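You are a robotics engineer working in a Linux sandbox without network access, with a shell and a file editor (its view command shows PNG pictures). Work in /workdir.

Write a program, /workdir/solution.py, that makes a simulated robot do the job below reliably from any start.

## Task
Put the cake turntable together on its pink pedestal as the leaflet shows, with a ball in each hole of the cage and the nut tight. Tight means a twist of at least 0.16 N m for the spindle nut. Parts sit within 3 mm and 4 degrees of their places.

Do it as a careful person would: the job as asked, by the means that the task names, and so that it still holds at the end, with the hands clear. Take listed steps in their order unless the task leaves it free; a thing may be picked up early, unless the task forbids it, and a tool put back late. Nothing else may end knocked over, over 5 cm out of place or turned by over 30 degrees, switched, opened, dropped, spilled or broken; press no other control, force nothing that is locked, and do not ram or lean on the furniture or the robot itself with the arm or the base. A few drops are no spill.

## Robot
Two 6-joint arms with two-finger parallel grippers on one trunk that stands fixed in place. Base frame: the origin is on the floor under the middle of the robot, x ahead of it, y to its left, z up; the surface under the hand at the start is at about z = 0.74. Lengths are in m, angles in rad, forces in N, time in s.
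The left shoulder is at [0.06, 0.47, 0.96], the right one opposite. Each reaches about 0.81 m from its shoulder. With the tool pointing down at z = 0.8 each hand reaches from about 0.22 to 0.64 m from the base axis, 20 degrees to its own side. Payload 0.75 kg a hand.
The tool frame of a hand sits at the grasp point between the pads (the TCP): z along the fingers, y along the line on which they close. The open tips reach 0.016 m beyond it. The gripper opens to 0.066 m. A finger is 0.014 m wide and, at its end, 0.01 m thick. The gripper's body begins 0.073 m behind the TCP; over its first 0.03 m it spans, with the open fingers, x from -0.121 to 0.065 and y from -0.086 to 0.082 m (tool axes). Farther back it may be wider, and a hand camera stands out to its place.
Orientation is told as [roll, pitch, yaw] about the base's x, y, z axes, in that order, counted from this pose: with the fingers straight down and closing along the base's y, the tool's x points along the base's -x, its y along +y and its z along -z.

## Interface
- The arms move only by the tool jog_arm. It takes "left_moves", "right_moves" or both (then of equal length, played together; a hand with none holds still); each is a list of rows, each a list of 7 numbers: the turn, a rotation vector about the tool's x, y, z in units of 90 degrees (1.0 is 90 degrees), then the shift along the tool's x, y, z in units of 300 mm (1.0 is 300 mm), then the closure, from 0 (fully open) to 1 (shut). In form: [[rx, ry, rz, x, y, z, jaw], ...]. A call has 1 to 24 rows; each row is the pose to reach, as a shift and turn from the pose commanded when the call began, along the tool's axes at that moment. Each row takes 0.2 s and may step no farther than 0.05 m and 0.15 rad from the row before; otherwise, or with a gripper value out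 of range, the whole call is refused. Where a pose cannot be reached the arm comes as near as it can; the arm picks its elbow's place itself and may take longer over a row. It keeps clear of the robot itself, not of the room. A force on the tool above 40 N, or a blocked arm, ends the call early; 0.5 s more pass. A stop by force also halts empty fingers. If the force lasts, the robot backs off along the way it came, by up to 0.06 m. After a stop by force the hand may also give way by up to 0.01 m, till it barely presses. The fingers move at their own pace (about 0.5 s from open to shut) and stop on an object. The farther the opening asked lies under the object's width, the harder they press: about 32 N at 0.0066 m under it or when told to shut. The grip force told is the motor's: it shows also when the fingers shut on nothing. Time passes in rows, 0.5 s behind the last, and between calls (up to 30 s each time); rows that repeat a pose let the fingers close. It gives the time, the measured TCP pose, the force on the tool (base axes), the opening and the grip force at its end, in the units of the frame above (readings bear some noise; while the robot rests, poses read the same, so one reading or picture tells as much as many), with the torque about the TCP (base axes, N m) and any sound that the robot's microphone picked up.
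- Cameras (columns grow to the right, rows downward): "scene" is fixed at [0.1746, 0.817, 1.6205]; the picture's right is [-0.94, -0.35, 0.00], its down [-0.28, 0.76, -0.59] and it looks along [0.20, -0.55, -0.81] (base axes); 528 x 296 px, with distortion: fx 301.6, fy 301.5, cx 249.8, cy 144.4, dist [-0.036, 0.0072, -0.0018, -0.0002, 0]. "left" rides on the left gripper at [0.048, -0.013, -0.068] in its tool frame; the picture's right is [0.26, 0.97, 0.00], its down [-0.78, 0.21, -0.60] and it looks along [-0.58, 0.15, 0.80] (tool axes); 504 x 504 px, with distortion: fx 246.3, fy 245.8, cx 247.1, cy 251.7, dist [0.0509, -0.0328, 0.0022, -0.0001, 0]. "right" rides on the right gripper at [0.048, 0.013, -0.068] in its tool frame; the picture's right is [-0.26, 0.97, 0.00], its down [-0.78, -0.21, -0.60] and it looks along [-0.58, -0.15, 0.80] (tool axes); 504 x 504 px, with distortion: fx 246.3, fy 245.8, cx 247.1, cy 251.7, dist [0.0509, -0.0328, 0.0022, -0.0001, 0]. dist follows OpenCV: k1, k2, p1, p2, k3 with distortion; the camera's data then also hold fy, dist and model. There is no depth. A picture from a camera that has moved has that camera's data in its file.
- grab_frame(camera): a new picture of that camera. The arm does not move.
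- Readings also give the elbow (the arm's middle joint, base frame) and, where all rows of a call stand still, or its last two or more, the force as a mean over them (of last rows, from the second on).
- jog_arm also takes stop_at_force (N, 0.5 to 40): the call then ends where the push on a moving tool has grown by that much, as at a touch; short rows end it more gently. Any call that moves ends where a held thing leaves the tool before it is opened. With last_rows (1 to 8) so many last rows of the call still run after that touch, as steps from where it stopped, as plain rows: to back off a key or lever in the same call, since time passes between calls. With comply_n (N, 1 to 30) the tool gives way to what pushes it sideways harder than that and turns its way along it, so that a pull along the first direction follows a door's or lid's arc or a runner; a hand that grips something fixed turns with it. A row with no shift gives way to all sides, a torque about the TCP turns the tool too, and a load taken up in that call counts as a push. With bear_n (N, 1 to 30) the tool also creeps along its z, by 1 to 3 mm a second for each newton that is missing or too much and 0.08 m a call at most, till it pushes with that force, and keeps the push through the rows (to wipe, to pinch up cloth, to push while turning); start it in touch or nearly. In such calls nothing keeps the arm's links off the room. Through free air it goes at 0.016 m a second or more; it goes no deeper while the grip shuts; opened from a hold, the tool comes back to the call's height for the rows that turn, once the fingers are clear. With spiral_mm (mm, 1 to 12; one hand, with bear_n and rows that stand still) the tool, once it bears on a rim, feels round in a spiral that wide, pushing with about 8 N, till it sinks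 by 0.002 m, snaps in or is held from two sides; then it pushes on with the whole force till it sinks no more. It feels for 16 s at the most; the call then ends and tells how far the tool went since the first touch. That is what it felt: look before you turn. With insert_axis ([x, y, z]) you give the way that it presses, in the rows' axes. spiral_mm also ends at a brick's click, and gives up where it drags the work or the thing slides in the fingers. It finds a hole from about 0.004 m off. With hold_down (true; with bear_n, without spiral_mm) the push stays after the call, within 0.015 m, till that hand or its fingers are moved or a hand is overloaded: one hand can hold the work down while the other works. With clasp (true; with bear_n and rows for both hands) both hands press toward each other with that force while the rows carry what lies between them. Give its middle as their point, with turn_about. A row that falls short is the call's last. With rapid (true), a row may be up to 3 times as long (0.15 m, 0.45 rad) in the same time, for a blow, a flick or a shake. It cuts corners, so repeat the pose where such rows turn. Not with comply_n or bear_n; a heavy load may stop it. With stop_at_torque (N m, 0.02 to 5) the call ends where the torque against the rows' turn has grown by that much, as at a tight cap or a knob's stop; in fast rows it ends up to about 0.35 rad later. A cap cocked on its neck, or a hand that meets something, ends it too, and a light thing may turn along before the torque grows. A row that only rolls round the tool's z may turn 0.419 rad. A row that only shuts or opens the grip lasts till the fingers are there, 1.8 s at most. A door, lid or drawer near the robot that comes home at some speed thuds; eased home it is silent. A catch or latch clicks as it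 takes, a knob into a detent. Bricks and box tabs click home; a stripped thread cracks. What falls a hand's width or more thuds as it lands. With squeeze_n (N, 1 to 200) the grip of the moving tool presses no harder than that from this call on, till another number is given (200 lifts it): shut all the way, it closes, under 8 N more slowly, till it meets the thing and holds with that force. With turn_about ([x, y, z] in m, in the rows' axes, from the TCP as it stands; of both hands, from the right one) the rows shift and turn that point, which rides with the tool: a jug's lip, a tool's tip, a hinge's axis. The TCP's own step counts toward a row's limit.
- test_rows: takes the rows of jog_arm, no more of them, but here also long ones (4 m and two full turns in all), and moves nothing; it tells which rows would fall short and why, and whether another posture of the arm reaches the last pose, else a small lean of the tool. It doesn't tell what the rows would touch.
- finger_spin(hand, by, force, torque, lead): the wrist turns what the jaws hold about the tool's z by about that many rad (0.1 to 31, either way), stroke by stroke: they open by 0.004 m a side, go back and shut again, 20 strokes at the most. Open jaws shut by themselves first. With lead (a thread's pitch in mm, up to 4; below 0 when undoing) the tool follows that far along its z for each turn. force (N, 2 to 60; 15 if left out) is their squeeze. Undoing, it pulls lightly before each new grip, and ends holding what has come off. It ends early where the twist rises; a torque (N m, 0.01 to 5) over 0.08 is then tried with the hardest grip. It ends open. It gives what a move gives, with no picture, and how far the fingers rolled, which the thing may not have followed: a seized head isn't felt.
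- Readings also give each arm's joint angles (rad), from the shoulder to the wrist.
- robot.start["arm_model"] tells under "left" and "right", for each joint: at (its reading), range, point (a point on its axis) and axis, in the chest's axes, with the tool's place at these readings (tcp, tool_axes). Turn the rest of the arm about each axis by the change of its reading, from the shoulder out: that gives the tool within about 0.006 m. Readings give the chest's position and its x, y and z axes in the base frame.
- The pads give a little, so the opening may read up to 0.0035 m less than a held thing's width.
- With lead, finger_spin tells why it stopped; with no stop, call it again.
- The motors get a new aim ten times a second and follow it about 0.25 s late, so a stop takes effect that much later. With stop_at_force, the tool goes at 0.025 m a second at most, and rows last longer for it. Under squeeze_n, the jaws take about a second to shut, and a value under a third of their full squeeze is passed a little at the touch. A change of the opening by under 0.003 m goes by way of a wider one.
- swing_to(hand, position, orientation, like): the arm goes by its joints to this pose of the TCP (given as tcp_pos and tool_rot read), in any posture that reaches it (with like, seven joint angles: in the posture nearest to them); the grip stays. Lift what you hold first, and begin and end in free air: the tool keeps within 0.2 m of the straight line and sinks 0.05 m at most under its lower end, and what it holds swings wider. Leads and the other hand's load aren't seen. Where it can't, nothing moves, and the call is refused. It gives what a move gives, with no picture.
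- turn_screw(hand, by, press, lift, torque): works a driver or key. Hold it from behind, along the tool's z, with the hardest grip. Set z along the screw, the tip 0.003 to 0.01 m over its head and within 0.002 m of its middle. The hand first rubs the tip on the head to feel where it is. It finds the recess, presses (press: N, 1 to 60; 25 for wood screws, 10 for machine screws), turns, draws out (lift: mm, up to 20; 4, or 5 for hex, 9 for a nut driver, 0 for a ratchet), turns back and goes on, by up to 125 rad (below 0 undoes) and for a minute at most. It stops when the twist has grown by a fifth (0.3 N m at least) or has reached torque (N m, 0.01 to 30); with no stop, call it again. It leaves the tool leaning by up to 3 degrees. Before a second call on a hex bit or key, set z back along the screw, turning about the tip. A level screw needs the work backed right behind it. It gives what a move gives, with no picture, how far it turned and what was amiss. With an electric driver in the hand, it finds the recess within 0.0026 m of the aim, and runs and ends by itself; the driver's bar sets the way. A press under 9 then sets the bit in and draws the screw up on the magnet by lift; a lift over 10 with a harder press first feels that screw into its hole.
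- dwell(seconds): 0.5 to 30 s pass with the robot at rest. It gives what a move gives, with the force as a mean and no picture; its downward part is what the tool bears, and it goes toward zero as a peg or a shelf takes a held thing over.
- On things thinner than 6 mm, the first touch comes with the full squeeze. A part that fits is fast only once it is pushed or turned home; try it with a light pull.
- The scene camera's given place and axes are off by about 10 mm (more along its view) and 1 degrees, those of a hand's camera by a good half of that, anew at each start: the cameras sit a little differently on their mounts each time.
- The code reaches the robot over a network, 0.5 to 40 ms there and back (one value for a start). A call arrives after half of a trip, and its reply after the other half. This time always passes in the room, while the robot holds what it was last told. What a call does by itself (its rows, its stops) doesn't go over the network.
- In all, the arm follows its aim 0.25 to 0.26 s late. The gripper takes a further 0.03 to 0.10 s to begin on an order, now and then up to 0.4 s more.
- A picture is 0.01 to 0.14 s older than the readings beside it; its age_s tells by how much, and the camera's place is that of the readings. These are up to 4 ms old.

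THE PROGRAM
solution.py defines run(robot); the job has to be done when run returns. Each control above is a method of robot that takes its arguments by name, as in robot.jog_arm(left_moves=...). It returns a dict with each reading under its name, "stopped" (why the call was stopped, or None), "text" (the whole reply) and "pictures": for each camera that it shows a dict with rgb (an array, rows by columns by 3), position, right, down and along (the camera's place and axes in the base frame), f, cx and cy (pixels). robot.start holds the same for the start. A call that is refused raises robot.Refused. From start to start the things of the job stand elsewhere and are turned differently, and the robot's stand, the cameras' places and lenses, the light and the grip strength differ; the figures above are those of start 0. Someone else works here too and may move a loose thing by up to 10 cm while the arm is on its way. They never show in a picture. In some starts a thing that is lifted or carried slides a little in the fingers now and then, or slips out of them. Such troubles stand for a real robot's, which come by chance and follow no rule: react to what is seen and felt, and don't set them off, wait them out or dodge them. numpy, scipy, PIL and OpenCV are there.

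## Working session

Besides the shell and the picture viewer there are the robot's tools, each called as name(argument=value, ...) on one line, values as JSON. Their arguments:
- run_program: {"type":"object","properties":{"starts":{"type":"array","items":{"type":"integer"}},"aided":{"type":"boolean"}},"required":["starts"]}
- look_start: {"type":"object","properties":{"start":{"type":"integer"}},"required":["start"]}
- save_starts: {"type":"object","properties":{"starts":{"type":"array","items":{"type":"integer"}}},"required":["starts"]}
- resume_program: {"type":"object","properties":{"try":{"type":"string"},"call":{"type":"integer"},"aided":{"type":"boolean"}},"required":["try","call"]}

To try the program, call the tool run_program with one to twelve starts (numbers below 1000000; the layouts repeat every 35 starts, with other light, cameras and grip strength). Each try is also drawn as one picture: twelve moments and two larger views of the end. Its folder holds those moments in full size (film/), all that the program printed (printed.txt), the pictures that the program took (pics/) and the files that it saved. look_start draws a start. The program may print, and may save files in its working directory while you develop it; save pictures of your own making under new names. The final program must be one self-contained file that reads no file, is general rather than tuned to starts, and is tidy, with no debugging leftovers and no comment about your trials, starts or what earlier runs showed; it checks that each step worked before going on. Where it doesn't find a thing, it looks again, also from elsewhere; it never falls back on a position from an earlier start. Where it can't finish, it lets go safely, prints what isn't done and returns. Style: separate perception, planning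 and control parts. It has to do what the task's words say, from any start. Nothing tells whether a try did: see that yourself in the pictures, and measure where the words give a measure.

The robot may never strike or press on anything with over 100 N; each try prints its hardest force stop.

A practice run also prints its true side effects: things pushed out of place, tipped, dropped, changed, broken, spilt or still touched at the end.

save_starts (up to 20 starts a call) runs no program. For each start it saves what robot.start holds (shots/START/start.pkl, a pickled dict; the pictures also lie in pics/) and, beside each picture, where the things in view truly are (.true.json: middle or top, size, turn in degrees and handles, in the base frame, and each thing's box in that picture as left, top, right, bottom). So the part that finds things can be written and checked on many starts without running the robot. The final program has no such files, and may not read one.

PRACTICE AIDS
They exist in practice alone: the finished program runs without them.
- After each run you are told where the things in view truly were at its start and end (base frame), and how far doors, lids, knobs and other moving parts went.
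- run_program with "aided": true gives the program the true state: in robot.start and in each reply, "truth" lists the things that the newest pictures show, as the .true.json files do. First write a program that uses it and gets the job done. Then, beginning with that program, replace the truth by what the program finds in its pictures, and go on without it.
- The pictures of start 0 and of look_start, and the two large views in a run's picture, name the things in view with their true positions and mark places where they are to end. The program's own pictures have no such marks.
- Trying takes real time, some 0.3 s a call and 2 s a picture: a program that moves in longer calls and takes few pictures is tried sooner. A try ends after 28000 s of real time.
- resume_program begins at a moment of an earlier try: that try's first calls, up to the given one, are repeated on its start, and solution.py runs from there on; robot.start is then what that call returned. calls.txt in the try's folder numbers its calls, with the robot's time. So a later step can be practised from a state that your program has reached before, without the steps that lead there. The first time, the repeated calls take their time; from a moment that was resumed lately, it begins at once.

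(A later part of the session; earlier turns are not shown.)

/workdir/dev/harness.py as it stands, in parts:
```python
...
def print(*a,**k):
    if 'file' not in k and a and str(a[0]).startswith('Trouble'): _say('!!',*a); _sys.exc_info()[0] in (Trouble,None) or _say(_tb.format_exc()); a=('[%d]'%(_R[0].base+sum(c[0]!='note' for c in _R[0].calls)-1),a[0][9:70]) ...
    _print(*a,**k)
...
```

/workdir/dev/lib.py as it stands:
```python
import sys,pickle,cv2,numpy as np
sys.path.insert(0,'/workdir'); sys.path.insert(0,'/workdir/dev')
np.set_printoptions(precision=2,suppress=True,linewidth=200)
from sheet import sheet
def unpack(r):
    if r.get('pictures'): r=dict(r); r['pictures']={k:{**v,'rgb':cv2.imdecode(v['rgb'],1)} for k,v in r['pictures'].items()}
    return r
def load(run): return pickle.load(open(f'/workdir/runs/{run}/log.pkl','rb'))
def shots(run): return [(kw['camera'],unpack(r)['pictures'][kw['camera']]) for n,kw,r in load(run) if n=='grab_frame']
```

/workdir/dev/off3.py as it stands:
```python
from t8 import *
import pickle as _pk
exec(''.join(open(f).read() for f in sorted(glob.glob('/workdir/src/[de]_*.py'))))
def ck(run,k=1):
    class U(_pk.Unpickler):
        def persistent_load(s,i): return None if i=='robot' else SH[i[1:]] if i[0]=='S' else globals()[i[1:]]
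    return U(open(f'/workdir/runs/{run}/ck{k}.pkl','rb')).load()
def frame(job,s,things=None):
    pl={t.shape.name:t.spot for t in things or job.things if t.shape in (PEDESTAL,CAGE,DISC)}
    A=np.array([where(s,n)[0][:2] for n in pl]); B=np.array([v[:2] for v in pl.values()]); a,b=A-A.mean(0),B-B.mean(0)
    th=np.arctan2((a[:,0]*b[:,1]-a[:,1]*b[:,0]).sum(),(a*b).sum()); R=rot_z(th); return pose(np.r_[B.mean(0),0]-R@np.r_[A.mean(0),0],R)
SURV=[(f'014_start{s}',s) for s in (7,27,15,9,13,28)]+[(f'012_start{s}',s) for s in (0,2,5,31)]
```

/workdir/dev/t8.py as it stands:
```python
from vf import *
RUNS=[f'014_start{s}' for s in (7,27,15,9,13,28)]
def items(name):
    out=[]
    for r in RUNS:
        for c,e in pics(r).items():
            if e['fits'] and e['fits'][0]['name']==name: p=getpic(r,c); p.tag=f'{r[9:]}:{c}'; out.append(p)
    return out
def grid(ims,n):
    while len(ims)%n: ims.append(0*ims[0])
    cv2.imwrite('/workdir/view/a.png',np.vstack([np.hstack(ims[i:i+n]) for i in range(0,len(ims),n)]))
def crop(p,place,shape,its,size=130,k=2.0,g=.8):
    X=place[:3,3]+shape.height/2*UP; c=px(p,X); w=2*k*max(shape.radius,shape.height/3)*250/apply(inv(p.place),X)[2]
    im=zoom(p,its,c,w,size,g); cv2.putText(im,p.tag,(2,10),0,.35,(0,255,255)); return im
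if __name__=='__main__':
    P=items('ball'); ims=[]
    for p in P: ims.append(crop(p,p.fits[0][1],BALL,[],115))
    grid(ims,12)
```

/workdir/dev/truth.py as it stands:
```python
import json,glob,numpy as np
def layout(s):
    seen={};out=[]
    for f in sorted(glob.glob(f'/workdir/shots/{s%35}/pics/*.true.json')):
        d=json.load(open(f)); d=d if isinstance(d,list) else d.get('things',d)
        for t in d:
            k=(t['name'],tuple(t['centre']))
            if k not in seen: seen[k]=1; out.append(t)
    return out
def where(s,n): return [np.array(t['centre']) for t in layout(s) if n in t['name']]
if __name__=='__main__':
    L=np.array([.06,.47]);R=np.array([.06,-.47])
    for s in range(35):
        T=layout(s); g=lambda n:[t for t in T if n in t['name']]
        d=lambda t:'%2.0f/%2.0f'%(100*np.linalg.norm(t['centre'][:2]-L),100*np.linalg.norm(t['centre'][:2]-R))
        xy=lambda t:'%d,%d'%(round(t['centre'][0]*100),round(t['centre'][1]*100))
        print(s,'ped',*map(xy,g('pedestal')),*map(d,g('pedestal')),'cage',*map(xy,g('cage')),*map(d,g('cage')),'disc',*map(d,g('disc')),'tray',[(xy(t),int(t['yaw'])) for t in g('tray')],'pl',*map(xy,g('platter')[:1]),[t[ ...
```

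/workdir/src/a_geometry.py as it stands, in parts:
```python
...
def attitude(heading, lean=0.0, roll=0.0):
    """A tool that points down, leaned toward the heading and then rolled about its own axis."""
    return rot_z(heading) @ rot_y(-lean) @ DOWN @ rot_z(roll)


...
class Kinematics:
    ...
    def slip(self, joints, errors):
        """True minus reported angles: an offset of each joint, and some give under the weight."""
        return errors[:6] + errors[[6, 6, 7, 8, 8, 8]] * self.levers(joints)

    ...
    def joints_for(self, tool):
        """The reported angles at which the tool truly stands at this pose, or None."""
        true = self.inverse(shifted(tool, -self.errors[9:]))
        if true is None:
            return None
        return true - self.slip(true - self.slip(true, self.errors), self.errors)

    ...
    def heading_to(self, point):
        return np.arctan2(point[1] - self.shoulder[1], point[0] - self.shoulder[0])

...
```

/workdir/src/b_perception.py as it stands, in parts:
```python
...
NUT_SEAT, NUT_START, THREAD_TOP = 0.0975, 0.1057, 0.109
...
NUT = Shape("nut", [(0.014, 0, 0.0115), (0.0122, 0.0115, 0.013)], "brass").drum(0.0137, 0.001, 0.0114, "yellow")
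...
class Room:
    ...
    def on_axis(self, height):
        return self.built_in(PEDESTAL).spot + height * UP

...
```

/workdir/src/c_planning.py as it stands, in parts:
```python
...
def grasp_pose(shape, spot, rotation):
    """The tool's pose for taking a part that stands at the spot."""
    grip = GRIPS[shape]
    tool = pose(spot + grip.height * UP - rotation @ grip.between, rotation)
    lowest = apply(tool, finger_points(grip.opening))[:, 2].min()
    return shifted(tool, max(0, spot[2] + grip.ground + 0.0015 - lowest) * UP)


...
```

```bash
cd /workdir; sed -n '/STEP 11/,$p' runs/024_start47/dev.txt | cut -c1-190 | sed -n '14,78p'; echo; sed -n '/STEP 12/,/STEP 13/p' runs/024_start61/dev.txt | grep -v jaw | cut -c1-120
```

```text
366   l move [433.3, 141.4, 879.4] lean 0.00 miss [0.3, -0.2, 0.3] w 26.8 
367   fit nut [433.1, 141.8, 861.7] moved [0.0, 0.1, -0.2] tilt [-84.2, 19.2] 0.6 21
367   held nut [-0.8, 0.0, 18.0] [-40.3, 67.8, -996.9] at [433.1, 141.8, 861.7] [-84.2, 19.2]
367   fit turntable [433.4, 142.6, 740.6] moved [0.9, 0.6, 0.1] tilt [-8.8, -3.6] 0.969 95
368   l move [433.4, 141.5, 872.7] lean 0.00 miss [-1.1, 1.3, -3.0] w 26.8 
369   l move [433.4, 141.5, 869.7] lean 0.00 miss [-0.9, -0.6, -0.0] w 26.8 
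370   l move [433.4, 141.5, 885.7] lean 0.00 miss [-0.0, -1.0, -1.2] w 26.8 
371   l move [433.4, 141.5, 875.7] lean 0.00 miss [0.8, -0.7, 2.6] w 26.8 
372   l move [433.4, 141.5, 869.7] lean 0.00 miss [-0.4, 0.3, -0.6] w 26.8 
373   l move [433.4, 141.5, 862.9] lean 0.00 miss [1.1, -0.7, 2.3] w 26.8 
374   l jaw 0 w 27.2 20.1 
375   roll -2.700 -> -2.690 wind 0.06 0.01 [433.9, 142.7, 861.3] 
376   l jaw 0.044 w 43.7 0.1 
377   l move [433.4, 141.5, 907.9] lean 0.00 miss [0.7, 0.7, 0.1] w 43.7 
378   fit turntable [433.1, 142.3, 740.4] moved [0.5, -0.0, -0.2] tilt [-2.2, 1.6] 0.928 103
378   fit nut [433.7, 142.3, 843.3] moved [0.9, -0.1, -1.6] tilt [-16.7, -5.1] 0.583 28
378 cpu 0.899
378 STEP 12 tightening the nut
379   l move [431.9, 142.7, 888.1] lean 0.00 miss [-0.0, -0.9, 2.0] w 38.0 
380   fit turntable [433.3, 142.5, 740.5] moved [0.5, 0.1, 0.1] tilt [-3.5, 2.1] 0.969 95
381   l move [432.0, 143.0, 877.2] lean 0.00 miss [0.1, -1.4, 1.6] w 38.0 
382   l move [432.0, 143.0, 869.2] lean 0.00 miss [-0.5, 0.5, -1.0] w 38.0 
383   l move [432.0, 143.0, 865.2] lean 0.00 miss [-0.0, 0.0, 0.7] w 38.0 
384   roll 2.700 -> 2.697 wind -0.04 0.03 [431.7, 145.1, 861.2] 
386   l jaw 0 w 26.9 18.6 
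387   roll -2.700 -> -2.688 wind 0.07 0.11 [423.1, 142.9, 860.3] 
388   l jaw 0.038 w 38.3 0.0 
389   roll 2.700 -> 2.691 wind -0.09 -0.01 [431.2, 145.5, 860.8] 
391   l jaw 0 w 26.8 17.5 
392   roll -2.700 -> -2.688 wind 0.07 -0.02 [428.1, 142.3, 859.8] 
393   l jaw 0.038 w 37.4 0.0 
394   roll 2.700 -> 2.698 wind -0.03 0.0 [431.1, 145.6, 859.8] 
396   l jaw 0 w 26.5 17.4 
397   roll -2.700 -> -2.691 wind 0.05 -0.02 [427.8, 142.5, 859.8] 
398   l jaw 0.038 w 37.6 0.2 
399   roll 2.700 -> 2.693 wind -0.07 -0.07 [431.0, 146.2, 860.4] 
401   l jaw 0 w 26.4 18.5 
402   roll -2.700 -> -2.691 wind 0.05 0.01 [427.6, 142.2, 860.4] 
403   l jaw 0.038 w 37.4 0.1 
404   roll 2.700 -> 2.702 wind -0.00 0.06 [431.5, 145.8, 860.3] 
406   l jaw 0 w 27.1 19.3 
407   roll -2.700 -> -2.690 wind 0.06 -0.02 [428.1, 142.3, 859.8] 
408   l jaw 0.038 w 37.6 0.0 
409   roll 2.700 -> 2.691 wind -0.09 -0.02 [431.4, 145.4, 859.8] 
411   l jaw 0 w 26.9 18.5 
412   roll -2.700 -> -2.690 wind 0.06 0.0 [428.4, 142.0, 859.2] 
413   l jaw 0.038 w 37.5 0.0 
414   roll 2.700 -> 2.698 wind -0.03 -0.01 [430.7, 144.6, 859.2] 
416   l jaw 0 w 26.5 32.6 
418   roll 2.648 -> 2.663 wind 0.09 0.05 [428.4, 141.6, 859.4] 
419   roll 2.611 -> 2.625 wind 0.09 0.05 [428.4, 141.6, 859.4] 
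420   roll 2.573 -> 2.585 wind 0.07 0.07 [428.4, 141.6, 859.4] 
421   roll 2.533 -> 2.550 wind 0.11 0.06 [428.4, 141.6, 859.4] 
422   roll 2.498 -> 2.510 wind 0.07 0.08 [428.4, 141.6, 859.4] 
423   roll 2.458 -> 2.477 wind 0.12 0.11 [427.7, 140.8, 859.4] 
424   roll 2.425 -> 2.440 wind 0.09 0.14 [427.7, 140.8, 859.4] 
425   roll 2.388 -> 2.398 wind 0.06 0.06 [428.0, 141.5, 858.8] 
426   roll 2.346 -> 2.360 wind 0.08 0.08 [428.0, 141.5, 858.8] 
427   roll 2.308 -> 2.321 wind 0.08 0.05 [428.0, 141.5, 858.8] 
428   roll 2.321 -> 2.321 wind -0.02 0.0 [428.0, 141.5, 858.8] 
430   l jaw 0 w 26.4 20.5 
431   roll -2.700 -> -2.681 wind 0.12 0.07 [428.8, 141.7, 858.4] 
432   l jaw 0.038 w 38.7 0.0 
433   roll 2.700 -> 2.693 wind -0.07 -0.02 [430.1, 144.7, 858.4] 
435   l jaw 0 w 26.9 32.9 

358 STEP 12 tightening the nut
359   l move [383.0, 281.0, 888.6] lean 0.00 miss [0.1, -0.2, -0.5] w 38.6 
360   fit turntable [383.6, 281.1, 740.5] moved [-0.3, 0.2, -0.5] tilt [2.8, -3.2] 0.964 107
361   l move [382.9, 280.9, 877.2] lean 0.00 miss [-0.1, 0.0, -0.3] w 38.6 
362   l move [382.9, 280.9, 869.2] lean 0.00 miss [-0.2, -0.3, -1.0] w 38.6 
363   l move [382.9, 280.9, 865.2] lean 0.00 miss [0.4, -0.7, -0.7] w 38.6 
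364   roll 2.700 -> 2.700 wind -0.04 0.02 [381.7, 280.7, 862.7] 
367   roll -2.700 -> -2.686 wind 0.06 0.04 [380.4, 282.3, 861.5] 
369   roll 2.700 -> 2.691 wind -0.11 -0.08 [381.1, 281.1, 861.5] 
372   roll -2.700 -> -2.691 wind 0.03 -0.01 [382.7, 282.2, 861.5] 
374   roll 2.700 -> 2.697 wind -0.06 -0.07 [380.9, 283.2, 861.5] 
377   roll -2.700 -> -2.684 wind 0.08 0.08 [381.9, 281.8, 861.3] 
379   roll 2.700 -> 2.697 wind -0.06 -0.05 [381.2, 281.4, 861.3] 
382   roll -2.700 -> -2.684 wind 0.08 -0.02 [381.8, 281.9, 860.8] 
384   roll 2.700 -> 2.697 wind -0.06 -0.09 [381.8, 281.9, 860.8] 
387   roll -2.700 -> -2.684 wind 0.08 0.01 [382.0, 282.2, 859.6] 
389   roll 2.700 -> 2.698 wind -0.06 -0.08 [380.9, 281.5, 859.3] 
392   roll -2.700 -> -2.679 wind 0.12 0.14 [382.3, 282.1, 858.9] 
394   roll 2.700 -> 2.700 wind -0.04 -0.09 [381.9, 282.2, 858.9] 
398   roll 2.643 -> 2.658 wind 0.07 0.01 [383.3, 281.5, 858.2] 
399   roll 2.603 -> 2.613 wind 0.03 -0.03 [383.3, 280.6, 858.2] 
400   roll 2.558 -> 2.580 wind 0.12 0.0 [383.0, 280.5, 857.7] 
401   roll 2.525 -> 2.548 wind 0.13 0.07 [383.3, 280.3, 857.7] 
402   roll 2.493 -> 2.520 wind 0.16 0.06 [383.3, 280.3, 857.7] 
403   roll 2.465 -> 2.485 wind 0.11 0.07 [382.7, 280.6, 857.2] 
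404   roll 2.430 -> 2.457 wind 0.16 0.09 [383.0, 280.4, 857.3] 
405   roll 2.402 -> 2.429 wind 0.16 0.11 [383.0, 280.3, 857.3] 
406   roll 2.374 -> 2.405 wind 0.19 0.15 [383.0, 280.3, 857.3] 
407   roll 2.350 -> 2.381 wind 0.19 0.17 [383.0, 280.3, 857.3] 
408   roll 2.381 -> 2.382 wind -0.03 -0.05 [383.0, 280.3, 857.3] 
411   roll -2.700 -> -2.669 wind 0.19 0.19 [382.5, 282.0, 857.5] 
413   roll 2.700 -> 2.698 wind -0.06 -0.08 [380.4, 281.9, 856.5] 
417   roll 2.642 -> 2.679 wind 0.23 0.17 [381.8, 282.7, 855.8] 
418   roll 2.624 -> 2.665 wind 0.27 0.2 [382.2, 282.5, 855.8] 
419   roll 2.610 -> 2.653 wind 0.28 0.24 [382.2, 282.5, 855.8] 
420   roll 2.598 -> 2.644 wind 0.30 0.27 [382.3, 282.4, 855.8] 
421   roll 2.589 -> 2.634 wind 0.29 0.24 [382.3, 282.4, 855.8] 
422   roll 2.579 -> 2.625 wind 0.30 0.26 [382.4, 282.4, 855.3] 
423   roll 2.570 -> 2.621 wind 0.34 0.34 [382.5, 282.3, 856.0] 
424   roll 2.621 -> 2.623 wind -0.03 -0.01 [382.2, 281.7, 856.0] 
427   l move [382.8, 280.5, 895.3] lean 0.00 miss [-0.3, 0.2, 0.5] w 38.5 
428   fit turntable [381.4, 282.2, 741.1] moved [-2.5, 1.4, 0.6] tilt [0.6, -12.0] 0.992 118
428   fit nut [381.1, 282.3, 836.1] moved [-0.4, 1.2, -2.5] tilt [4.0, 4.1] 0.607 17
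428 cpu 0.508
428 STEP 13 the platter
```

```bash
cd /workdir; sed -n '/STEP 11/,$p' runs/024_start47/dev.txt | cut -c1-220 | sed -n '78,110p'; python3 - <<'E'
import pickle,numpy as np
L=[c for c in pickle.load(open('runs/024_start47/log.pkl','rb')) if c[0]!='note']
for i in list(range(384,393))+list(range(446,451)):
    r=L[i][2]; print(i,round(r['time'],1),r.get('left_tcp_pos'),r.get('left_wrist_force'),r.get('left_ft_torque'),r.get('left_joint angles'),r['stopped'])
E
for s in 42 57 68 44; do grep -B4 -m1 'stopped short' runs/024_start$s/dev.txt | cut -c1-200; done
```

```text
435   l jaw 0 w 26.9 32.9 
437   roll 2.650 -> 2.653 wind 0.00 0.01 [428.7, 142.1, 857.3] 
438   roll 2.601 -> 2.615 wind 0.09 0.1 [428.2, 141.2, 858.3] 
439   roll 2.563 -> 2.580 wind 0.11 0.1 [428.2, 141.2, 858.3] 
440   roll 2.528 -> 2.543 wind 0.09 0.14 [428.3, 141.2, 858.0] 
441   roll 2.491 -> 2.512 wind 0.14 0.15 [428.5, 140.9, 858.3] 
442   roll 2.460 -> 2.480 wind 0.13 0.16 [428.3, 141.2, 858.0] 
443   roll 2.428 -> 2.450 wind 0.15 0.19 [428.3, 141.2, 858.0] 
444   roll 2.398 -> 2.424 wind 0.17 0.21 [428.3, 141.2, 858.0] 
445   roll 2.372 -> 2.400 wind 0.19 0.2 [428.3, 141.2, 858.0] 
446   roll 2.348 -> 2.375 wind 0.18 0.21 [428.1, 141.3, 857.0] 
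447   roll 2.375 -> 2.375 wind -0.02 0.02 [428.1, 141.3, 857.0] 
449   l jaw 0 w 26.6 19.8 
450 !! Trouble: the left arm stopped short (stopped in row 8 (left hand): the held thing left the tool; the commanded pose is now the measured one).
451   l move [430.8, 138.1, 899.8] lean 0.01 miss [-1.1, 0.4, 3.8] w 0.3 
454   l move [432.0, 143.0, 888.2] lean 0.00 miss [0.9, 0.9, 1.5] w 38.0 
455   fit turntable [430.0, 145.3, 740.1] moved [-3.0, 2.6, -0.4] tilt [-1.9, 2.5] 0.096 10
455 !! Trouble: the pedestal is not where it was.
456   l move [432.0, 143.0, 928.2] lean 0.00 miss [0.1, 2.2, -1.1] w 38.0 
457   l move [443.4, 171.3, 947.3] lean 0.18 miss [0.3, -0.0, -0.8] w 38.0 
459   l move [433.0, 142.7, 950.0] lean 0.00 miss [0.4, 1.6, 0.6] w 38.0 
461   l move [406.0, 128.7, 947.3] lean 0.18 miss [1.2, -0.1, 2.0] w 38.0 
464   l move [413.6, 150.2, 887.9] lean 0.00 miss [-0.4, -0.1, 2.7] w 38.0 
465   fit turntable [414.4, 150.1, 740.4] moved [-0.1, 0.2, 0.2] tilt [6.4, -3.2] 0.915 86
466   l move [414.1, 150.1, 877.0] lean 0.00 miss [-0.3, -0.6, 0.6] w 38.0 
467   l move [414.1, 150.1, 869.0] lean 0.00 miss [-0.3, -0.6, -0.0] w 38.0 
468   l move [414.1, 150.1, 865.0] lean 0.00 miss [-0.5, -0.4, -0.1] w 38.0 
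469   roll 2.700 -> 2.690 wind -0.08 0.0 [413.9, 151.2, 862.3] 
471   l jaw 0 w 26.8 18.2 
472 !! Trouble: the left arm stopped short (stopped in row 9 (left hand): the held thing left the tool; the commanded pose is now the measured one).
473   l move [415.7, 146.2, 904.3] lean 0.02 miss [-0.1, 1.7, 4.6] w 0.0 
476   l move [414.1, 150.1, 888.0] lean 0.00 miss [0.4, 0.5, 1.5] w 38.0 
477   fit turntable [413.6, 152.6, 740.6] moved [-1.5, 2.8, 0.2] tilt [-1.3, 1.7] 0.129 13
384 772.9 [0.4303, 0.1482, 0.8624] [-4.0, 4.4, 0.3] [-0.11, -0.04, 0.03] [0.71, 0.6, 0.0, 1.353, 0.012, 1.22, 2.697] None
385 773.9 [0.4303, 0.1482, 0.8625] [-7.1, 5.5, -1.9] [-0.21, -0.33, -0.02] [0.71, 0.6, 0.0, 1.353, 0.012, 1.22, 2.698] None
386 775.6 [0.4312, 0.1493, 0.8626] [-8.0, 6.4, -0.5] [-0.12, -0.38, -0.01] [0.709, 0.6, 0.0, 1.351, 0.009, 1.223, 2.7] None
387 778.9 [0.4219, 0.1468, 0.8615] [-1.7, 0.6, 7.9] [-0.11, 0.07, 0.11] [0.723, 0.602, 0.0, 1.353, 0.017, 1.244, -2.688] None
388 780.3 [0.4285, 0.1492, 0.8614] [-1.6, 0.6, 0.4] [0.21, 0.31, 0.01] [0.71, 0.602, 0.0, 1.353, 0.016, 1.229, -2.698] None
389 783.6 [0.4298, 0.1487, 0.8617] [-11.2, 8.6, -1.1] [-0.21, -0.32, -0.01] [0.71, 0.602, 0.0, 1.351, 0.012, 1.225, 2.691] None
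390 784.5 [0.4298, 0.1485, 0.8618] [-7.6, 6.3, -1.4] [-0.16, -0.34, -0.05] [0.71, 0.604, 0.0, 1.351, 0.014, 1.225, 2.693] None
391 786.3 [0.4264, 0.145, 0.8619] [-1.4, -1.5, 0.1] [0.16, -0.07, -0.04] [0.721, 0.602, 0.0, 1.351, 0.014, 1.227, 2.7] None
392 789.6 [0.4267, 0.1454, 0.861] [-4.9, 2.8, 0.0] [0.31, 0.18, -0.02] [0.719, 0.604, 0.0, 1.351, 0.012, 1.225, -2.688] None
446 870.4 [0.4272, 0.1444, 0.8586] [0.2, -1.6, 9.4] [0.29, 0.4, 0.21] [0.719, 0.604, 0.0, 1.361, 0.016, 1.206, 2.375] None
447 871.2 [0.4272, 0.1444, 0.8586] [-4.0, 1.5, 8.8] [0.17, 0.31, 0.02] [0.719, 0.604, 0.0, 1.361, 0.016, 1.206, 2.375] None
448 872.1 [0.4271, 0.1444, 0.8586] [-2.6, 0.3, 1.0] [-0.23, -0.26, -0.06] [0.719, 0.602, 0.0, 1.361, 0.016, 1.206, 2.377] None
449 873.4 [0.4271, 0.1445, 0.8587] [-2.4, 0.1, -0.6] [-0.23, -0.23, 0.0] [0.719, 0.602, 0.0, 1.361, 0.016, 1.206, 2.377] None
450 875.5 [0.4302, 0.1414, 0.8614] [2.3, -1.4, 1.2] [0.04, 0.15, -0.02] [0.721, 0.604, 0.0, 1.351, 0.014, 1.201, 0.086] stopped in row 8 (left hand): the held thing left the tool; the commanded pose is now the measured one
428   roll 2.548 -> 2.587 wind 0.31 0.29 [442.5, 102.0, 860.9] 
429   roll 2.540 -> 2.578 wind 0.30 0.32 [442.5, 102.0, 860.9] 
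430   roll 2.578 -> 2.580 wind 0.03 0.07 [442.2, 102.2, 860.3] 
432   l jaw 0 w 26.7 20.8 
433 !! Trouble: the left arm stopped short (stopped in row 10 (left hand): the held thing left the tool; the commanded pose is now the measured one).
374   roll 2.387 -> 2.409 wind 0.17 0.19 [355.3, 286.3, 856.8] 
375   roll 2.360 -> 2.386 wind 0.20 0.28 [355.4, 285.5, 856.7] 
376   roll 2.386 -> 2.384 wind -0.01 0.05 [355.5, 285.1, 856.7] 
378   l jaw 0 w 26.7 19.8 
379 !! Trouble: the left arm stopped short (stopped in row 9 (left hand): the held thing left the tool; the commanded pose is now the measured one).
481   roll 2.416 -> 2.447 wind 0.21 0.19 [473.1, 153.0, 858.2] 
482   roll 2.395 -> 2.428 wind 0.23 0.2 [473.1, 153.0, 858.2] 
483   roll 2.428 -> 2.429 wind -0.01 -0.02 [473.4, 152.8, 858.2] 
485   l jaw 0 w 26.3 23.8 
486 !! Trouble: the left arm stopped short (stopped in row 8 (left hand): the held thing left the tool; the commanded pose is now the measured one).
417   l move [438.8, 299.3, 872.3] lean 0.00 miss [2.2, -1.0, 2.6] w 37.7 
418   l move [438.8, 299.3, 866.3] lean 0.00 miss [-0.5, 0.2, -0.7] w 37.7 
419   roll 2.700 -> 2.691 wind -0.06 -0.03 [437.4, 300.3, 862.7] 
421   l jaw 0 w 26.5 17.9 
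422 !! Trouble: the left arm stopped short (stopped in row 8 (left hand): the held thing left the tool; the commanded pose is now the measured one).
```

```bash
cd /workdir
grep -B12 -m1 'did not close' runs/024_start44/dev.txt | cut -c1-160; for s in 55 68 42; do echo == $s; grep -B5 'met something' runs/024_start$s/dev.txt | cut -c1-130 | head -21; done
```

```text
386   roll 2.601 -> 2.609 wind 0.08 0.06 [466.2, 266.9, 853.3] 
387   roll 2.562 -> 2.557 wind -0.02 0.0 [465.2, 267.2, 853.3] 
388   roll 2.510 -> 2.517 wind 0.07 0.08 [465.8, 267.3, 853.3] 
389   roll 2.470 -> 2.475 wind 0.06 0.03 [465.4, 267.9, 852.4] 
390   roll 2.428 -> 2.424 wind -0.01 -0.04 [465.6, 267.0, 853.3] 
391   roll 2.377 -> 2.382 wind 0.06 0.05 [465.4, 267.9, 852.4] 
392   roll 2.335 -> 2.330 wind -0.02 -0.04 [465.4, 267.1, 852.4] 
393   roll 2.283 -> 2.285 wind 0.03 -0.05 [464.9, 267.8, 852.4] 
394   roll 2.238 -> 2.239 wind 0.02 0.09 [465.2, 267.6, 852.4] 
395   roll 2.239 -> 2.239 wind 0.01 0.06 [465.2, 267.6, 852.4] 
397   l jaw 0 w 0.2 21.6 
398   l jaw 0.038 w 37.7 0.1 
398 !! Trouble: the fingers did not close on the nut.
== 55
186   r move [320.0, -500.0, 970.0] lean 0.00 miss [-0.2, 1.0, 2.4] w 34.0 
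188   l move [361.4, 17.9, 812.5] lean 0.00 miss [1.0, -0.7, 2.4] w 34.3 
190   l move [359.4, 13.5, 782.5] lean 0.00 miss [1.3, -1.3, 1.1] w 34.3 
192   l move [359.8, 13.5, 766.2] lean 0.00 miss [0.2, -0.7, 2.9] w 34.3 
193   l move [359.8, 13.5, 758.0] lean 0.00 miss [0.7, -1.5, 11.0] w 33.9 
193 !! Trouble: the fingers met something beside the ball.
--
199   l move [359.7, 13.2, 766.2] lean 0.00 miss [-1.8, 2.1, -2.9] w 34.0 
200   l move [359.7, 13.2, 758.0] lean 0.00 miss [-0.3, -0.1, 2.5] w 34.1 
201   l move [359.7, 13.2, 774.0] lean 0.00 miss [-1.3, 2.0, -5.2] w 34.1 
202   l move [359.7, 13.2, 764.0] lean 0.00 miss [1.8, -2.6, 5.3] w 33.8 
203   l move [359.7, 13.2, 758.0] lean 0.00 miss [2.0, -2.9, 11.3] w 33.8 
203 !! Trouble: the fingers met something beside the ball.
--
238   r move [320.0, -500.0, 970.0] lean 0.00 miss [0.6, 1.0, 1.4] w 34.0 
240   l move [361.4, 17.9, 812.5] lean 0.00 miss [-1.4, -0.9, 2.2] w 33.8 
242   l move [360.4, 13.9, 782.5] lean 0.00 miss [1.6, 0.8, 1.9] w 33.8 
244   l move [360.6, 13.9, 766.2] lean 0.00 miss [1.7, 0.4, 2.9] w 33.7 
245   l move [360.6, 13.9, 758.0] lean 0.00 miss [2.3, -0.4, 11.0] w 33.7 
245 !! Trouble: the fingers met something beside the ball.
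--
== 68
162   l move [284.5, -44.8, 766.3] lean 0.08 miss [-1.7, 1.6, -3.6] w 34.2 
163   l move [284.5, -44.8, 758.2] lean 0.08 miss [-2.0, 2.5, -1.4] w 34.2 
164   l move [284.5, -44.8, 774.2] lean 0.08 miss [-2.0, -0.7, -1.7] w 34.2 
165   l move [284.5, -44.8, 764.2] lean 0.08 miss [-0.6, -3.2, 3.0] w 34.2 
166   l move [284.5, -44.8, 758.2] lean 0.08 miss [-0.2, -4.1, 9.0] w 35.2 
166 !! Trouble: the fingers met something beside the ball.
--
169   l move [320.0, 500.0, 970.0] lean 0.00 miss [-2.7, -1.6, -1.4] w 34.3 
171   r move [285.2, -44.5, 812.5] lean 0.00 miss [-0.2, -1.1, 0.9] w 34.5 
173   r move [284.3, -40.6, 782.5] lean 0.00 miss [0.9, -0.5, -0.0] w 34.5 
175   r move [286.0, -41.0, 766.2] lean 0.00 miss [0.9, 2.8, 2.5] w 34.5 
176   r move [286.0, -41.0, 758.0] lean 0.00 miss [0.7, 2.4, 9.2] w 34.8 
176 !! Trouble: the fingers met something beside the ball.
177   r move [286.0, -41.0, 798.0] lean 0.00 miss [0.8, -1.7, -0.9] w 34.3 
178   r move [286.0, -41.0, 812.5] lean 0.00 miss [1.0, -0.7, -1.3] w 34.3 
180   r move [284.8, -39.5, 782.5] lean 0.00 miss [0.2, 0.1, 1.0] w 34.3 
182   r move [286.5, -41.4, 766.2] lean 0.00 miss [-0.8, -0.2, 1.1] w 34.4 
183   r move [286.5, -41.4, 758.0] lean 0.00 miss [-0.4, 0.9, 9.7] w 35.7 
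183 !! Trouble: the fingers met something beside the ball.
184   r move [286.5, -41.4, 798.0] lean 0.00 miss [0.5, -0.3, -0.1] w 34.3 
185   r move [285.8, -41.5, 812.7] lean 0.08 miss [1.4, 0.1, -0.8] w 34.3 
== 42
168 STEP 5 ball 3
169   l move [316.2, -70.8, 812.8] lean 0.16 miss [-0.2, -1.2, 2.0] w 34.0 
171   l move [317.2, -71.2, 782.8] lean 0.16 miss [-1.1, 0.3, -0.8] w 34.0 
173   l move [317.9, -71.7, 766.5] lean 0.16 miss [2.3, -3.2, 3.3] w 34.0 
174   l move [317.9, -71.7, 758.3] lean 0.16 miss [2.3, -3.0, 7.9] w 34.4 
174 !! Trouble: the fingers met something beside the ball.
```

```bash
cd /workdir; export OMP_NUM_THREADS=1 OPENBLAS_NUM_THREADS=1; for s in 55 68 42; do grep -E '^4[0-9] (tray|ball)' runs/024_start$s/dev.txt | tr '\n' ' '; echo; done; python3 - <<'E'
import pickle,numpy as np,cv2
ims=[]
for s,c in ((55,191),(55,243),(68,174),(68,181),(42,172),(68,189)):
    L=[x for x in pickle.load(open(f'runs/024_start{s}/log.pkl','rb')) if x[0]!='note']
    while L[c][0]!='grab_frame': c-=1
    p=list(L[c][2]['pictures'].values())[0]; im=cv2.imdecode(p['rgb'],1)[...,::-1].copy()
    im=cv2.resize(im[60:440,60:440],None,fx=1.1,fy=1.1); cv2.putText(im,f'{s}:{c}',(5,20),0,.7,(0,255,255),2); ims.append(im)
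cv2.imwrite('view/a.png',np.vstack([np.hstack(ims[:3]),np.hstack(ims[3:])]))
E
```

```text
41 tray [514.5, -145.0, 739.9] 41 tray [515.0, 465.1, 739.9] 41 ball [358.1, 146.6, 740.0] 41 ball [428.7, -337.7, 740.0] 41 ball [489.7, -299.9, 740.0] 41 ball [448.6, -222.5, 744.0] 41 ball [653.1, -193.6, 744.0] 41 ball [555.5, -233.3, 744.0] 
42 tray [465.5, -138.7, 739.9] 42 tray [442.7, 500.3, 739.9] 42 ball [281.5, -41.4, 740.0] 42 ball [398.2, 23.5, 740.0] 42 ball [477.5, 12.0, 740.0] 42 ball [500.3, -343.7, 740.0] 42 ball [446.2, -202.8, 744.0] 42 ball [591.8, -248.0, 744.0] 
40 tray [510.9, -192.2, 739.8] 40 tray [500.4, 425.4, 739.9] 40 ball [315.2, -70.2, 740.0] 40 ball [375.0, -376.2, 740.0] 40 ball [583.9, 4.9, 740.0] 40 ball [614.5, 88.2, 740.0] 40 ball [305.8, -169.7, 740.0] 40 ball [513.8, -281.1, 744.0] 
```

View /workdir/view/a.png

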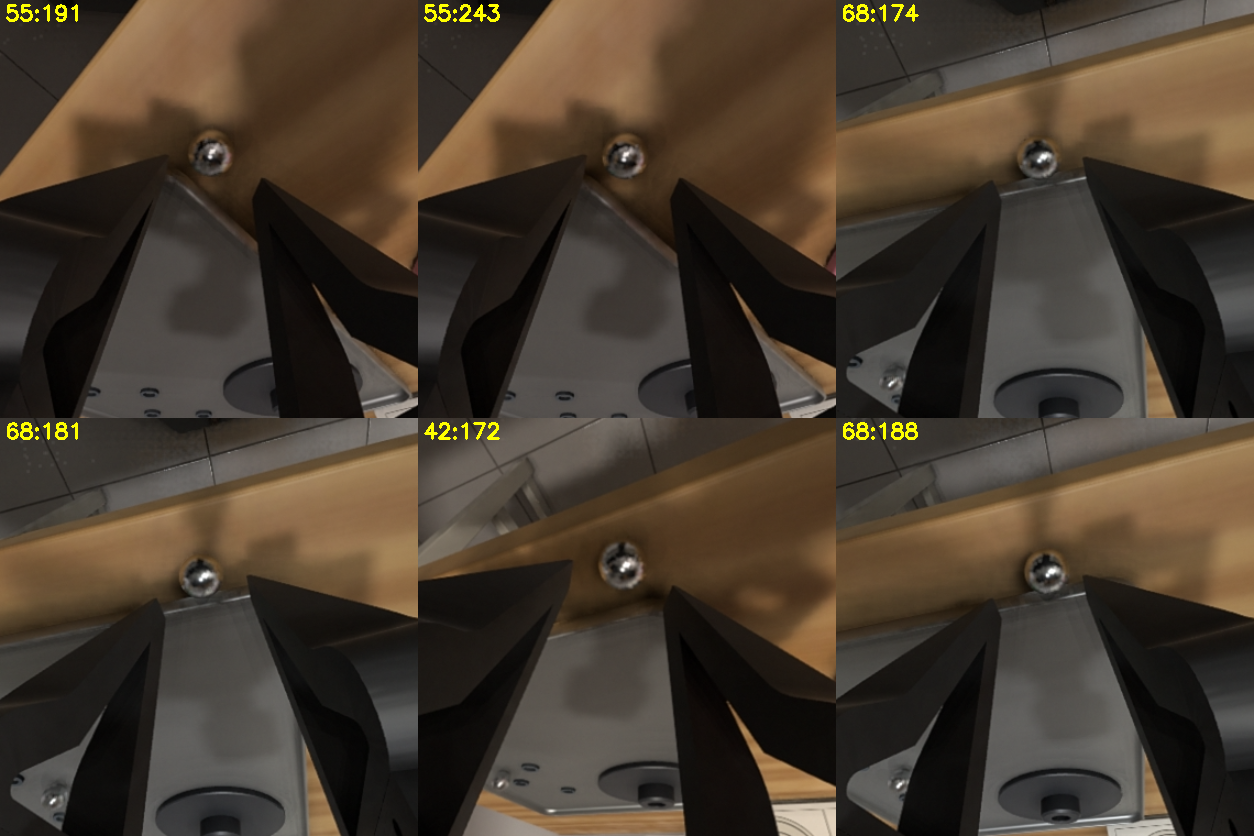

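```bash
cd /workdir; export OMP_NUM_THREADS=1 OPENBLAS_NUM_THREADS=1; sed -n '/STEP 13/,$p' runs/024_start44/dev.txt | cut -c1-230; cd dev; python3 - <<'E'
from off3 import *
job=ck('024_start55',11); room=job.room; a=job.hands.left; ch=a.chain
print(ch.errors.round(4), room.on_axis(0))
for dz in (0,-.008,.016,.033):
  for lean in (0,.02,.04):
    t=grasp_pose(NUT,room.on_axis(NUT_START+dz),attitude(ch.heading_to(room.on_axis(0)),lean)); j=ch.joints_for(t); print(dz,lean,None if j is None else j.round(2))
E
```

```text
463 STEP 13 the platter
465   l move [536.0, 566.0, 982.0] lean 0.00 miss [-0.9, 1.2, 0.4] w 38.1 
466   fit platter [536.0, 565.7, 773.4] moved [0.0, -0.3, 0.4] tilt [-7.4, -11.2] 0.892 58
468   l move [411.7, 622.7, 866.1] lean 1.32 miss [-0.4, 0.7, -1.7] w 65.8 
469   l move [411.7, 622.7, 846.1] lean 1.32 miss [1.3, 1.5, -1.7] w 65.8 
470   l move [411.7, 622.7, 836.1] lean 1.32 miss [0.1, -0.0, 0.0] w 65.8 
471   fit platter's side [534.1, 565.4, 770.4] moved [-1.9, -0.3, -3.0] tilt [0.1, -10.0] 0.81 264
472   l move [423.7, 615.3, 829.7] lean 1.32 miss [-1.6, -0.5, -1.2] w 65.8 
473   l move [463.9, 595.8, 818.3] lean 1.32 miss [-0.2, 0.2, -1.6] w 65.8 
474   l jaw 0 w 14.1 28.9 
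476   l move [459.4, 598.0, 852.6] lean 1.77 miss [0.1, -0.4, -1.9] w 13.9 
477   held platter [6.2, -51.5, 68.6] [11.7, 981.6, 190.8] at [531.4, 570.0, 812.5] [8.0, 11.9]
478   l move [461.8, 592.8, 913.1] lean 1.76 miss [0.4, 0.4, -4.3] w 13.9 
479   l move [388.9, 365.4, 913.1] lean 1.76 miss [-0.4, -0.6, -3.2] w 13.9 
480   held platter [5.5, -51.5, 68.4] [7.6, 981.5, 191.5] at [426.4, 298.1, 871.4] [2.6, -7.6]
480   fit turntable [426.5, 300.4, 738.4] moved [-0.8, 2.3, -3.0] tilt [-3.4, -12.2] 0.867 26
481   l move [388.6, 366.7, 900.1] lean 1.76 miss [-0.5, -0.4, -2.9] w 13.9 
482   l move [388.6, 366.7, 894.1] lean 1.76 miss [0.4, 0.7, -2.4] w 13.9 
483   held platter [6.4, -51.5, 68.4] [12.2, 981.6, 190.8] at [427.5, 300.6, 854.0] [11.1, 3.5]
483   fit turntable [426.6, 299.8, 738.1] moved [0.5, 0.5, -0.3] tilt [-0.8, -4.5] 0.818 27
484   l move [388.0, 366.4, 885.8] lean 1.76 miss [0.6, 1.0, 1.2] w 13.9 
485   l move [388.0, 366.4, 877.8] lean 1.76 miss [-0.0, 0.2, -1.1] w 13.9 
486   l move [388.0, 366.4, 873.8] lean 1.76 miss [-1.1, -0.6, 0.5] w 13.9 
487   held platter [6.4, -51.6, 68.3] [11.9, 981.6, 190.8] at [425.7, 299.2, 836.6] [-2.9, 2.7]
488   l move [388.0, 366.3, 865.9] lean 1.76 miss [0.6, -0.0, -0.7] w 13.9 
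489   l move [388.0, 366.3, 859.9] lean 1.76 miss [0.3, -0.0, -0.2] w 13.9 
490   l move [388.2, 366.0, 855.3] lean 1.75 miss [0.8, 0.0, 0.9] w 13.9 
491   held platter [5.4, -45.9, 72.4] [24.2, 988.9, 146.8] at [427.9, 296.5, 824.0] [-9.8, 31.9]
491 !! Trouble: the platter does not go over the hub.
492   l move [388.2, 366.0, 895.3] lean 1.75 miss [0.4, -0.0, -3.6] w 13.9 
493   l move [381.3, 363.6, 907.0] lean 1.72 miss [0.3, -0.7, -2.7] w 13.9 
494   held platter [6.4, -51.4, 68.6] [12.0, 981.8, 189.6] at [425.3, 302.2, 862.2] [25.4, -47.5]
494   fit turntable [426.3, 298.8, 738.0] moved [-0.2, -0.6, -0.1] tilt [-2.5, -11.9] 0.906 29
495   l move [380.8, 360.4, 899.7] lean 1.76 miss [0.3, 0.2, -4.2] w 13.9 
496   l move [380.8, 360.4, 893.7] lean 1.76 miss [-0.3, -0.3, -0.7] w 13.9 
497   held platter [5.4, -46.0, 72.4] [24.6, 988.6, 148.2] at [426.3, 294.9, 860.9] [-9.6, 41.7]
497   fit turntable [426.4, 298.5, 737.5] moved [0.3, 0.8, -0.5] tilt [-1.7, -5.7] 0.875 28
498   l move [380.9, 362.2, 882.5] lean 1.72 miss [-0.1, -0.7, -2.5] w 13.9 
499   l move [380.9, 362.2, 874.5] lean 1.72 miss [0.0, 0.8, 1.3] w 13.9 
500   l move [380.9, 362.2, 870.5] lean 1.72 miss [0.2, 1.0, 0.8] w 13.9 
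501   held platter [5.5, -51.5, 68.4] [8.6, 981.4, 191.8] at [425.1, 302.1, 829.7] [9.2, -44.2]
502   l move [381.8, 361.2, 865.2] lean 1.76 miss [0.3, -0.0, 0.1] w 13.9 
503   l move [382.3, 360.4, 861.5] lean 1.73 miss [-0.2, -0.6, -0.7] w 13.9 
504   l move [382.6, 359.9, 858.1] lean 1.70 miss [0.3, -0.3, 2.5] w 13.9 
505   held platter [5.6, -51.4, 68.5] [7.8, 981.6, 190.6] at [426.2, 298.3, 818.8] [25.6, -49.3]
506   l move [381.9, 360.8, 850.5] lean 1.67 miss [-0.3, 0.4, 2.0] w 13.8 
507   l jaw 0.038 w 37.8 0.0 
508 !! Trouble: the left arm stopped short (row 5 (row 5: the arm would meet the robot's body; short by 0.005 m and 0.0 rad)).
509   l move [368.4, 382.2, 890.9] lean 1.67 miss [-1.1, 0.8, -1.9] w 37.9 
512   l move [426.3, 297.9, 1025.1] lean 0.00 miss [0.2, 0.4, 1.6] w 37.7 
513   fit platter [427.1, 298.5, 820.1] moved [0.9, 0.6, 4.0] tilt [-0.6, -5.3] 1.0 65
513 cpu 9.481
513 STEP 14
514   l move [320.0, 500.0, 970.0] lean 0.00 miss [-1.0, -0.3, -2.0] w 37.7 
[ 0.01  0.   -0.01 -0.02 -0.05  0.05  0.   -0.   -0.   -0.01  0.   -0.  ] [0.54 0.13 0.74]
0 0 [ 0.6   1.11  0.38  0.02  1.7  -0.06]
0 0.02 [ 0.6   1.05  0.5   0.02  1.63 -0.06]
0 0.04 [ 0.6   1.    0.58  0.02  1.56 -0.06]
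-0.008 0 [ 0.6   1.1   0.43  0.02  1.67 -0.06]
-0.008 0.02 [ 0.6   1.05  0.53  0.02  1.6  -0.06]
-0.008 0.04 [ 0.6   1.01  0.61  0.02  1.54 -0.06]
0.016 0 None
0.016 0.02 [ 0.6   1.06  0.42  0.02  1.69 -0.06]
0.016 0.04 [ 0.6   1.01  0.53  0.02  1.62 -0.06]
0.033 0 None
0.033 0.02 None
0.033 0.04 [ 0.6   1.02  0.44  0.02  1.69 -0.06]
```

```bash
cd /workdir/dev; export OMP_NUM_THREADS=1 OPENBLAS_NUM_THREADS=1; cat vf.py | head -40; cat t8.py | head -30; cat off2.py | head -40
```

```text
# vf.py RUN:CALL[:W[:gamma]] ... -> view/a.png : pictures with the fits that followed
from off2 import *
SH={v.name:v for v in list(globals().values()) if isinstance(v,Shape)}
_C={}
def pics(run):
    if run in _C: return _C[run]
    L=load(run); st=unpack(L[0][2]); out={}; n=-1; last=st; cur=None
    base=0
    try: base=int(open(f'/workdir/runs/{run}/dev.txt').readline().split()[0])
    except Exception: pass
    for name,kw,r in L:
        if name=='note':
            if cur is not None and kw=='fit': cur['fits'].append(r)
            continue
        n+=1
        if name=='grab_frame': cur=out[n+base]=dict(hand=kw['camera'],shot=r,last=last,fits=[])
        elif 'time' in r: last=r
    _C[run]=out; return out
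def getpic(run,call):
    O=pics(run); e=O[call]; h=e['hand']; s=-1 if h=='left' else 1
    shot=unpack(e['shot'])['pictures'][h]
    cam=Camera(shot,Kinematics([.06,-.47*s,.96],s),np.delete(e['last'][h+'_joint angles'],2))
    f=e['fits'][0] if e['fits'] else next((x['fits'][0] for x in O.values() if x['fits'] and x['hand']==h),None)
    if f: cam.mount=cam.by_fingers=f['mount']; cam.gains=f['gains']; cam.chain.errors=f['errors']; cam.told=f['told']
    p=Picture(cam,shot,e['last'][h+'_width']); p.fits=[(SH[f['name']],p.place@f['rel'],f) for f in e['fits'] if f['name'] in SH]; p.truth=e['shot'].get('truth'); return p
if __name__=='__main__':
    ims=[]; size=int(__import__('os').environ.get('SZ',450))
    for a in sys.argv[1:]:
        a=a.split(':'); p=getpic(a[0],int(a[1])); w=float(a[2]) if len(a)>2 else 504; g=float(a[3]) if len(a)>3 else .8
        c=(252,252) if w>=500 or not p.fits else px(p,p.fits[0][1][:3,3]+p.fits[0][0].height/2*UP)
        if len(a)>5: c=(float(a[4]),float(a[5]))
        items=[] if g<0 else [(s,pl,(0,255,0)) for s,pl,_ in p.fits]
        im=zoom(p,items,c,w,size,abs(g)); cv2.putText(im,a[0][-8:]+':'+a[1],(4,14),0,.45,(0,255,255)); ims.append(im)
    n=min(len(ims),int(__import__('os').environ.get('NC',3)))
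    while len(ims)%n: ims.append(0*ims[0])
    cv2.imwrite('/workdir/view/a.png',np.vstack([np.hstack(ims[i:i+n]) for i in range(0,len(ims),n)]))
from vf import *
RUNS=[f'014_start{s}' for s in (7,27,15,9,13,28)]
def items(name):
    out=[]
    for r in RUNS:
        for c,e in pics(r).items():
            if e['fits'] and e['fits'][0]['name']==name: p=getpic(r,c); p.tag=f'{r[9:]}:{c}'; out.append(p)
    return out
def grid(ims,n):
    while len(ims)%n: ims.append(0*ims[0])
    cv2.imwrite('/workdir/view/a.png',np.vstack([np.hstack(ims[i:i+n]) for i in range(0,len(ims),n)]))
def crop(p,place,shape,its,size=130,k=2.0,g=.8):
    X=place[:3,3]+shape.height/2*UP; c=px(p,X); w=2*k*max(shape.radius,shape.height/3)*250/apply(inv(p.place),X)[2]
    im=zoom(p,its,c,w,size,g); cv2.putText(im,p.tag,(2,10),0,.35,(0,255,255)); return im
if __name__=='__main__':
    P=items('ball'); ims=[]
    for p in P: ims.append(crop(p,p.fits[0][1],BALL,[],115))
    grid(ims,12)
from lib import *
import time,importlib,glob
from truth import layout,where
exec(''.join(open(f).read() for f in sorted(glob.glob('/workdir/src/[abc]_*.py'))))
def setup(run):
    L=load(run); st=unpack(L[0][2]); cams={}; P=[]
    for h,s in(('left',-1),('right',1)):
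        cams[h]=Camera(st['pictures'][h],Kinematics([.06,-.47*s,.96],s),np.delete(st[h+'_joint angles'],2))
    last=st
    for n,kw,r in L[1:]:
        if n=='note': continue
        if n=='grab_frame': h=kw['camera']; p=Picture(cams[h],unpack(r)['pictures'][h],last[h+'_width']); p.hand=h; p.truth=r.get('truth'); P.append(p)
        elif 'time' in r: last=r
    return cams,P
def draw(pic,items,im=None,sc=1):
    if im is None: im=cv2.resize(pic.raw[:,:,::-1],None,fx=sc,fy=sc,interpolation=cv2.INTER_CUBIC).copy()
    for shape,place,col in items:
        rel=inv(pic.place)@place; eye=inv(rel)[:3,3]
        for X,_,sh,_ in shape.outline(eye):
            for u in pic.camera.project(apply(rel,X[sh&(bool(shape.sphere)|~shape.hides(X,eye))])):
                if abs(u).max()<900: cv2.circle(im,tuple(np.int32(((u+.5)*sc-.5)*8)),6,col,-1,cv2.LINE_AA,3)
    return im
def setup_old(run):
    L=[e for e in pickle.load(open(f'/workdir/runs/{run}/log.pkl','rb')) if e['pic']]; cams={}; P=[]
    for e in L:
        (h,sh),=e['pic'].items(); s=-1 if h=='left' else 1
        if h not in cams: cams[h]=Camera(sh,Kinematics([.06,-.47*s,.96],s),np.delete(e['r'][h+'_joint angles'],2))
        p=Picture(cams[h],sh,e['r'][h+'_width']); p.hand=h; P.append(p)
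    return cams,P
def zoom(pic,items,c,w,size=500,gam=1):
    sc=size/w; M=np.array([[sc,0,size/2-c[0]*sc],[0,sc,size/2-c[1]*sc]])
    im=cv2.warpAffine(np.uint8(255*(pic.raw[:,:,::-1]/255.)**gam),M,(size,size),flags=cv2.INTER_CUBIC)
    for shape,place,col in items:
        rel=inv(pic.place)@place; eye=inv(rel)[:3,3]
        for X,_,sh,_ in shape.outline(eye):
            for u in pic.camera.project(apply(rel,X[sh&(bool(shape.sphere)|~shape.hides(X,eye))])):
                if abs(u).max()<900: cv2.circle(im,tuple(np.int32((u*sc+M[:,2])*8)),8,col,-1,cv2.LINE_AA,3)
    return im
def px(pic,X): return pic.camera.project(apply(inv(pic.place),X))
def calibrated(s):
```

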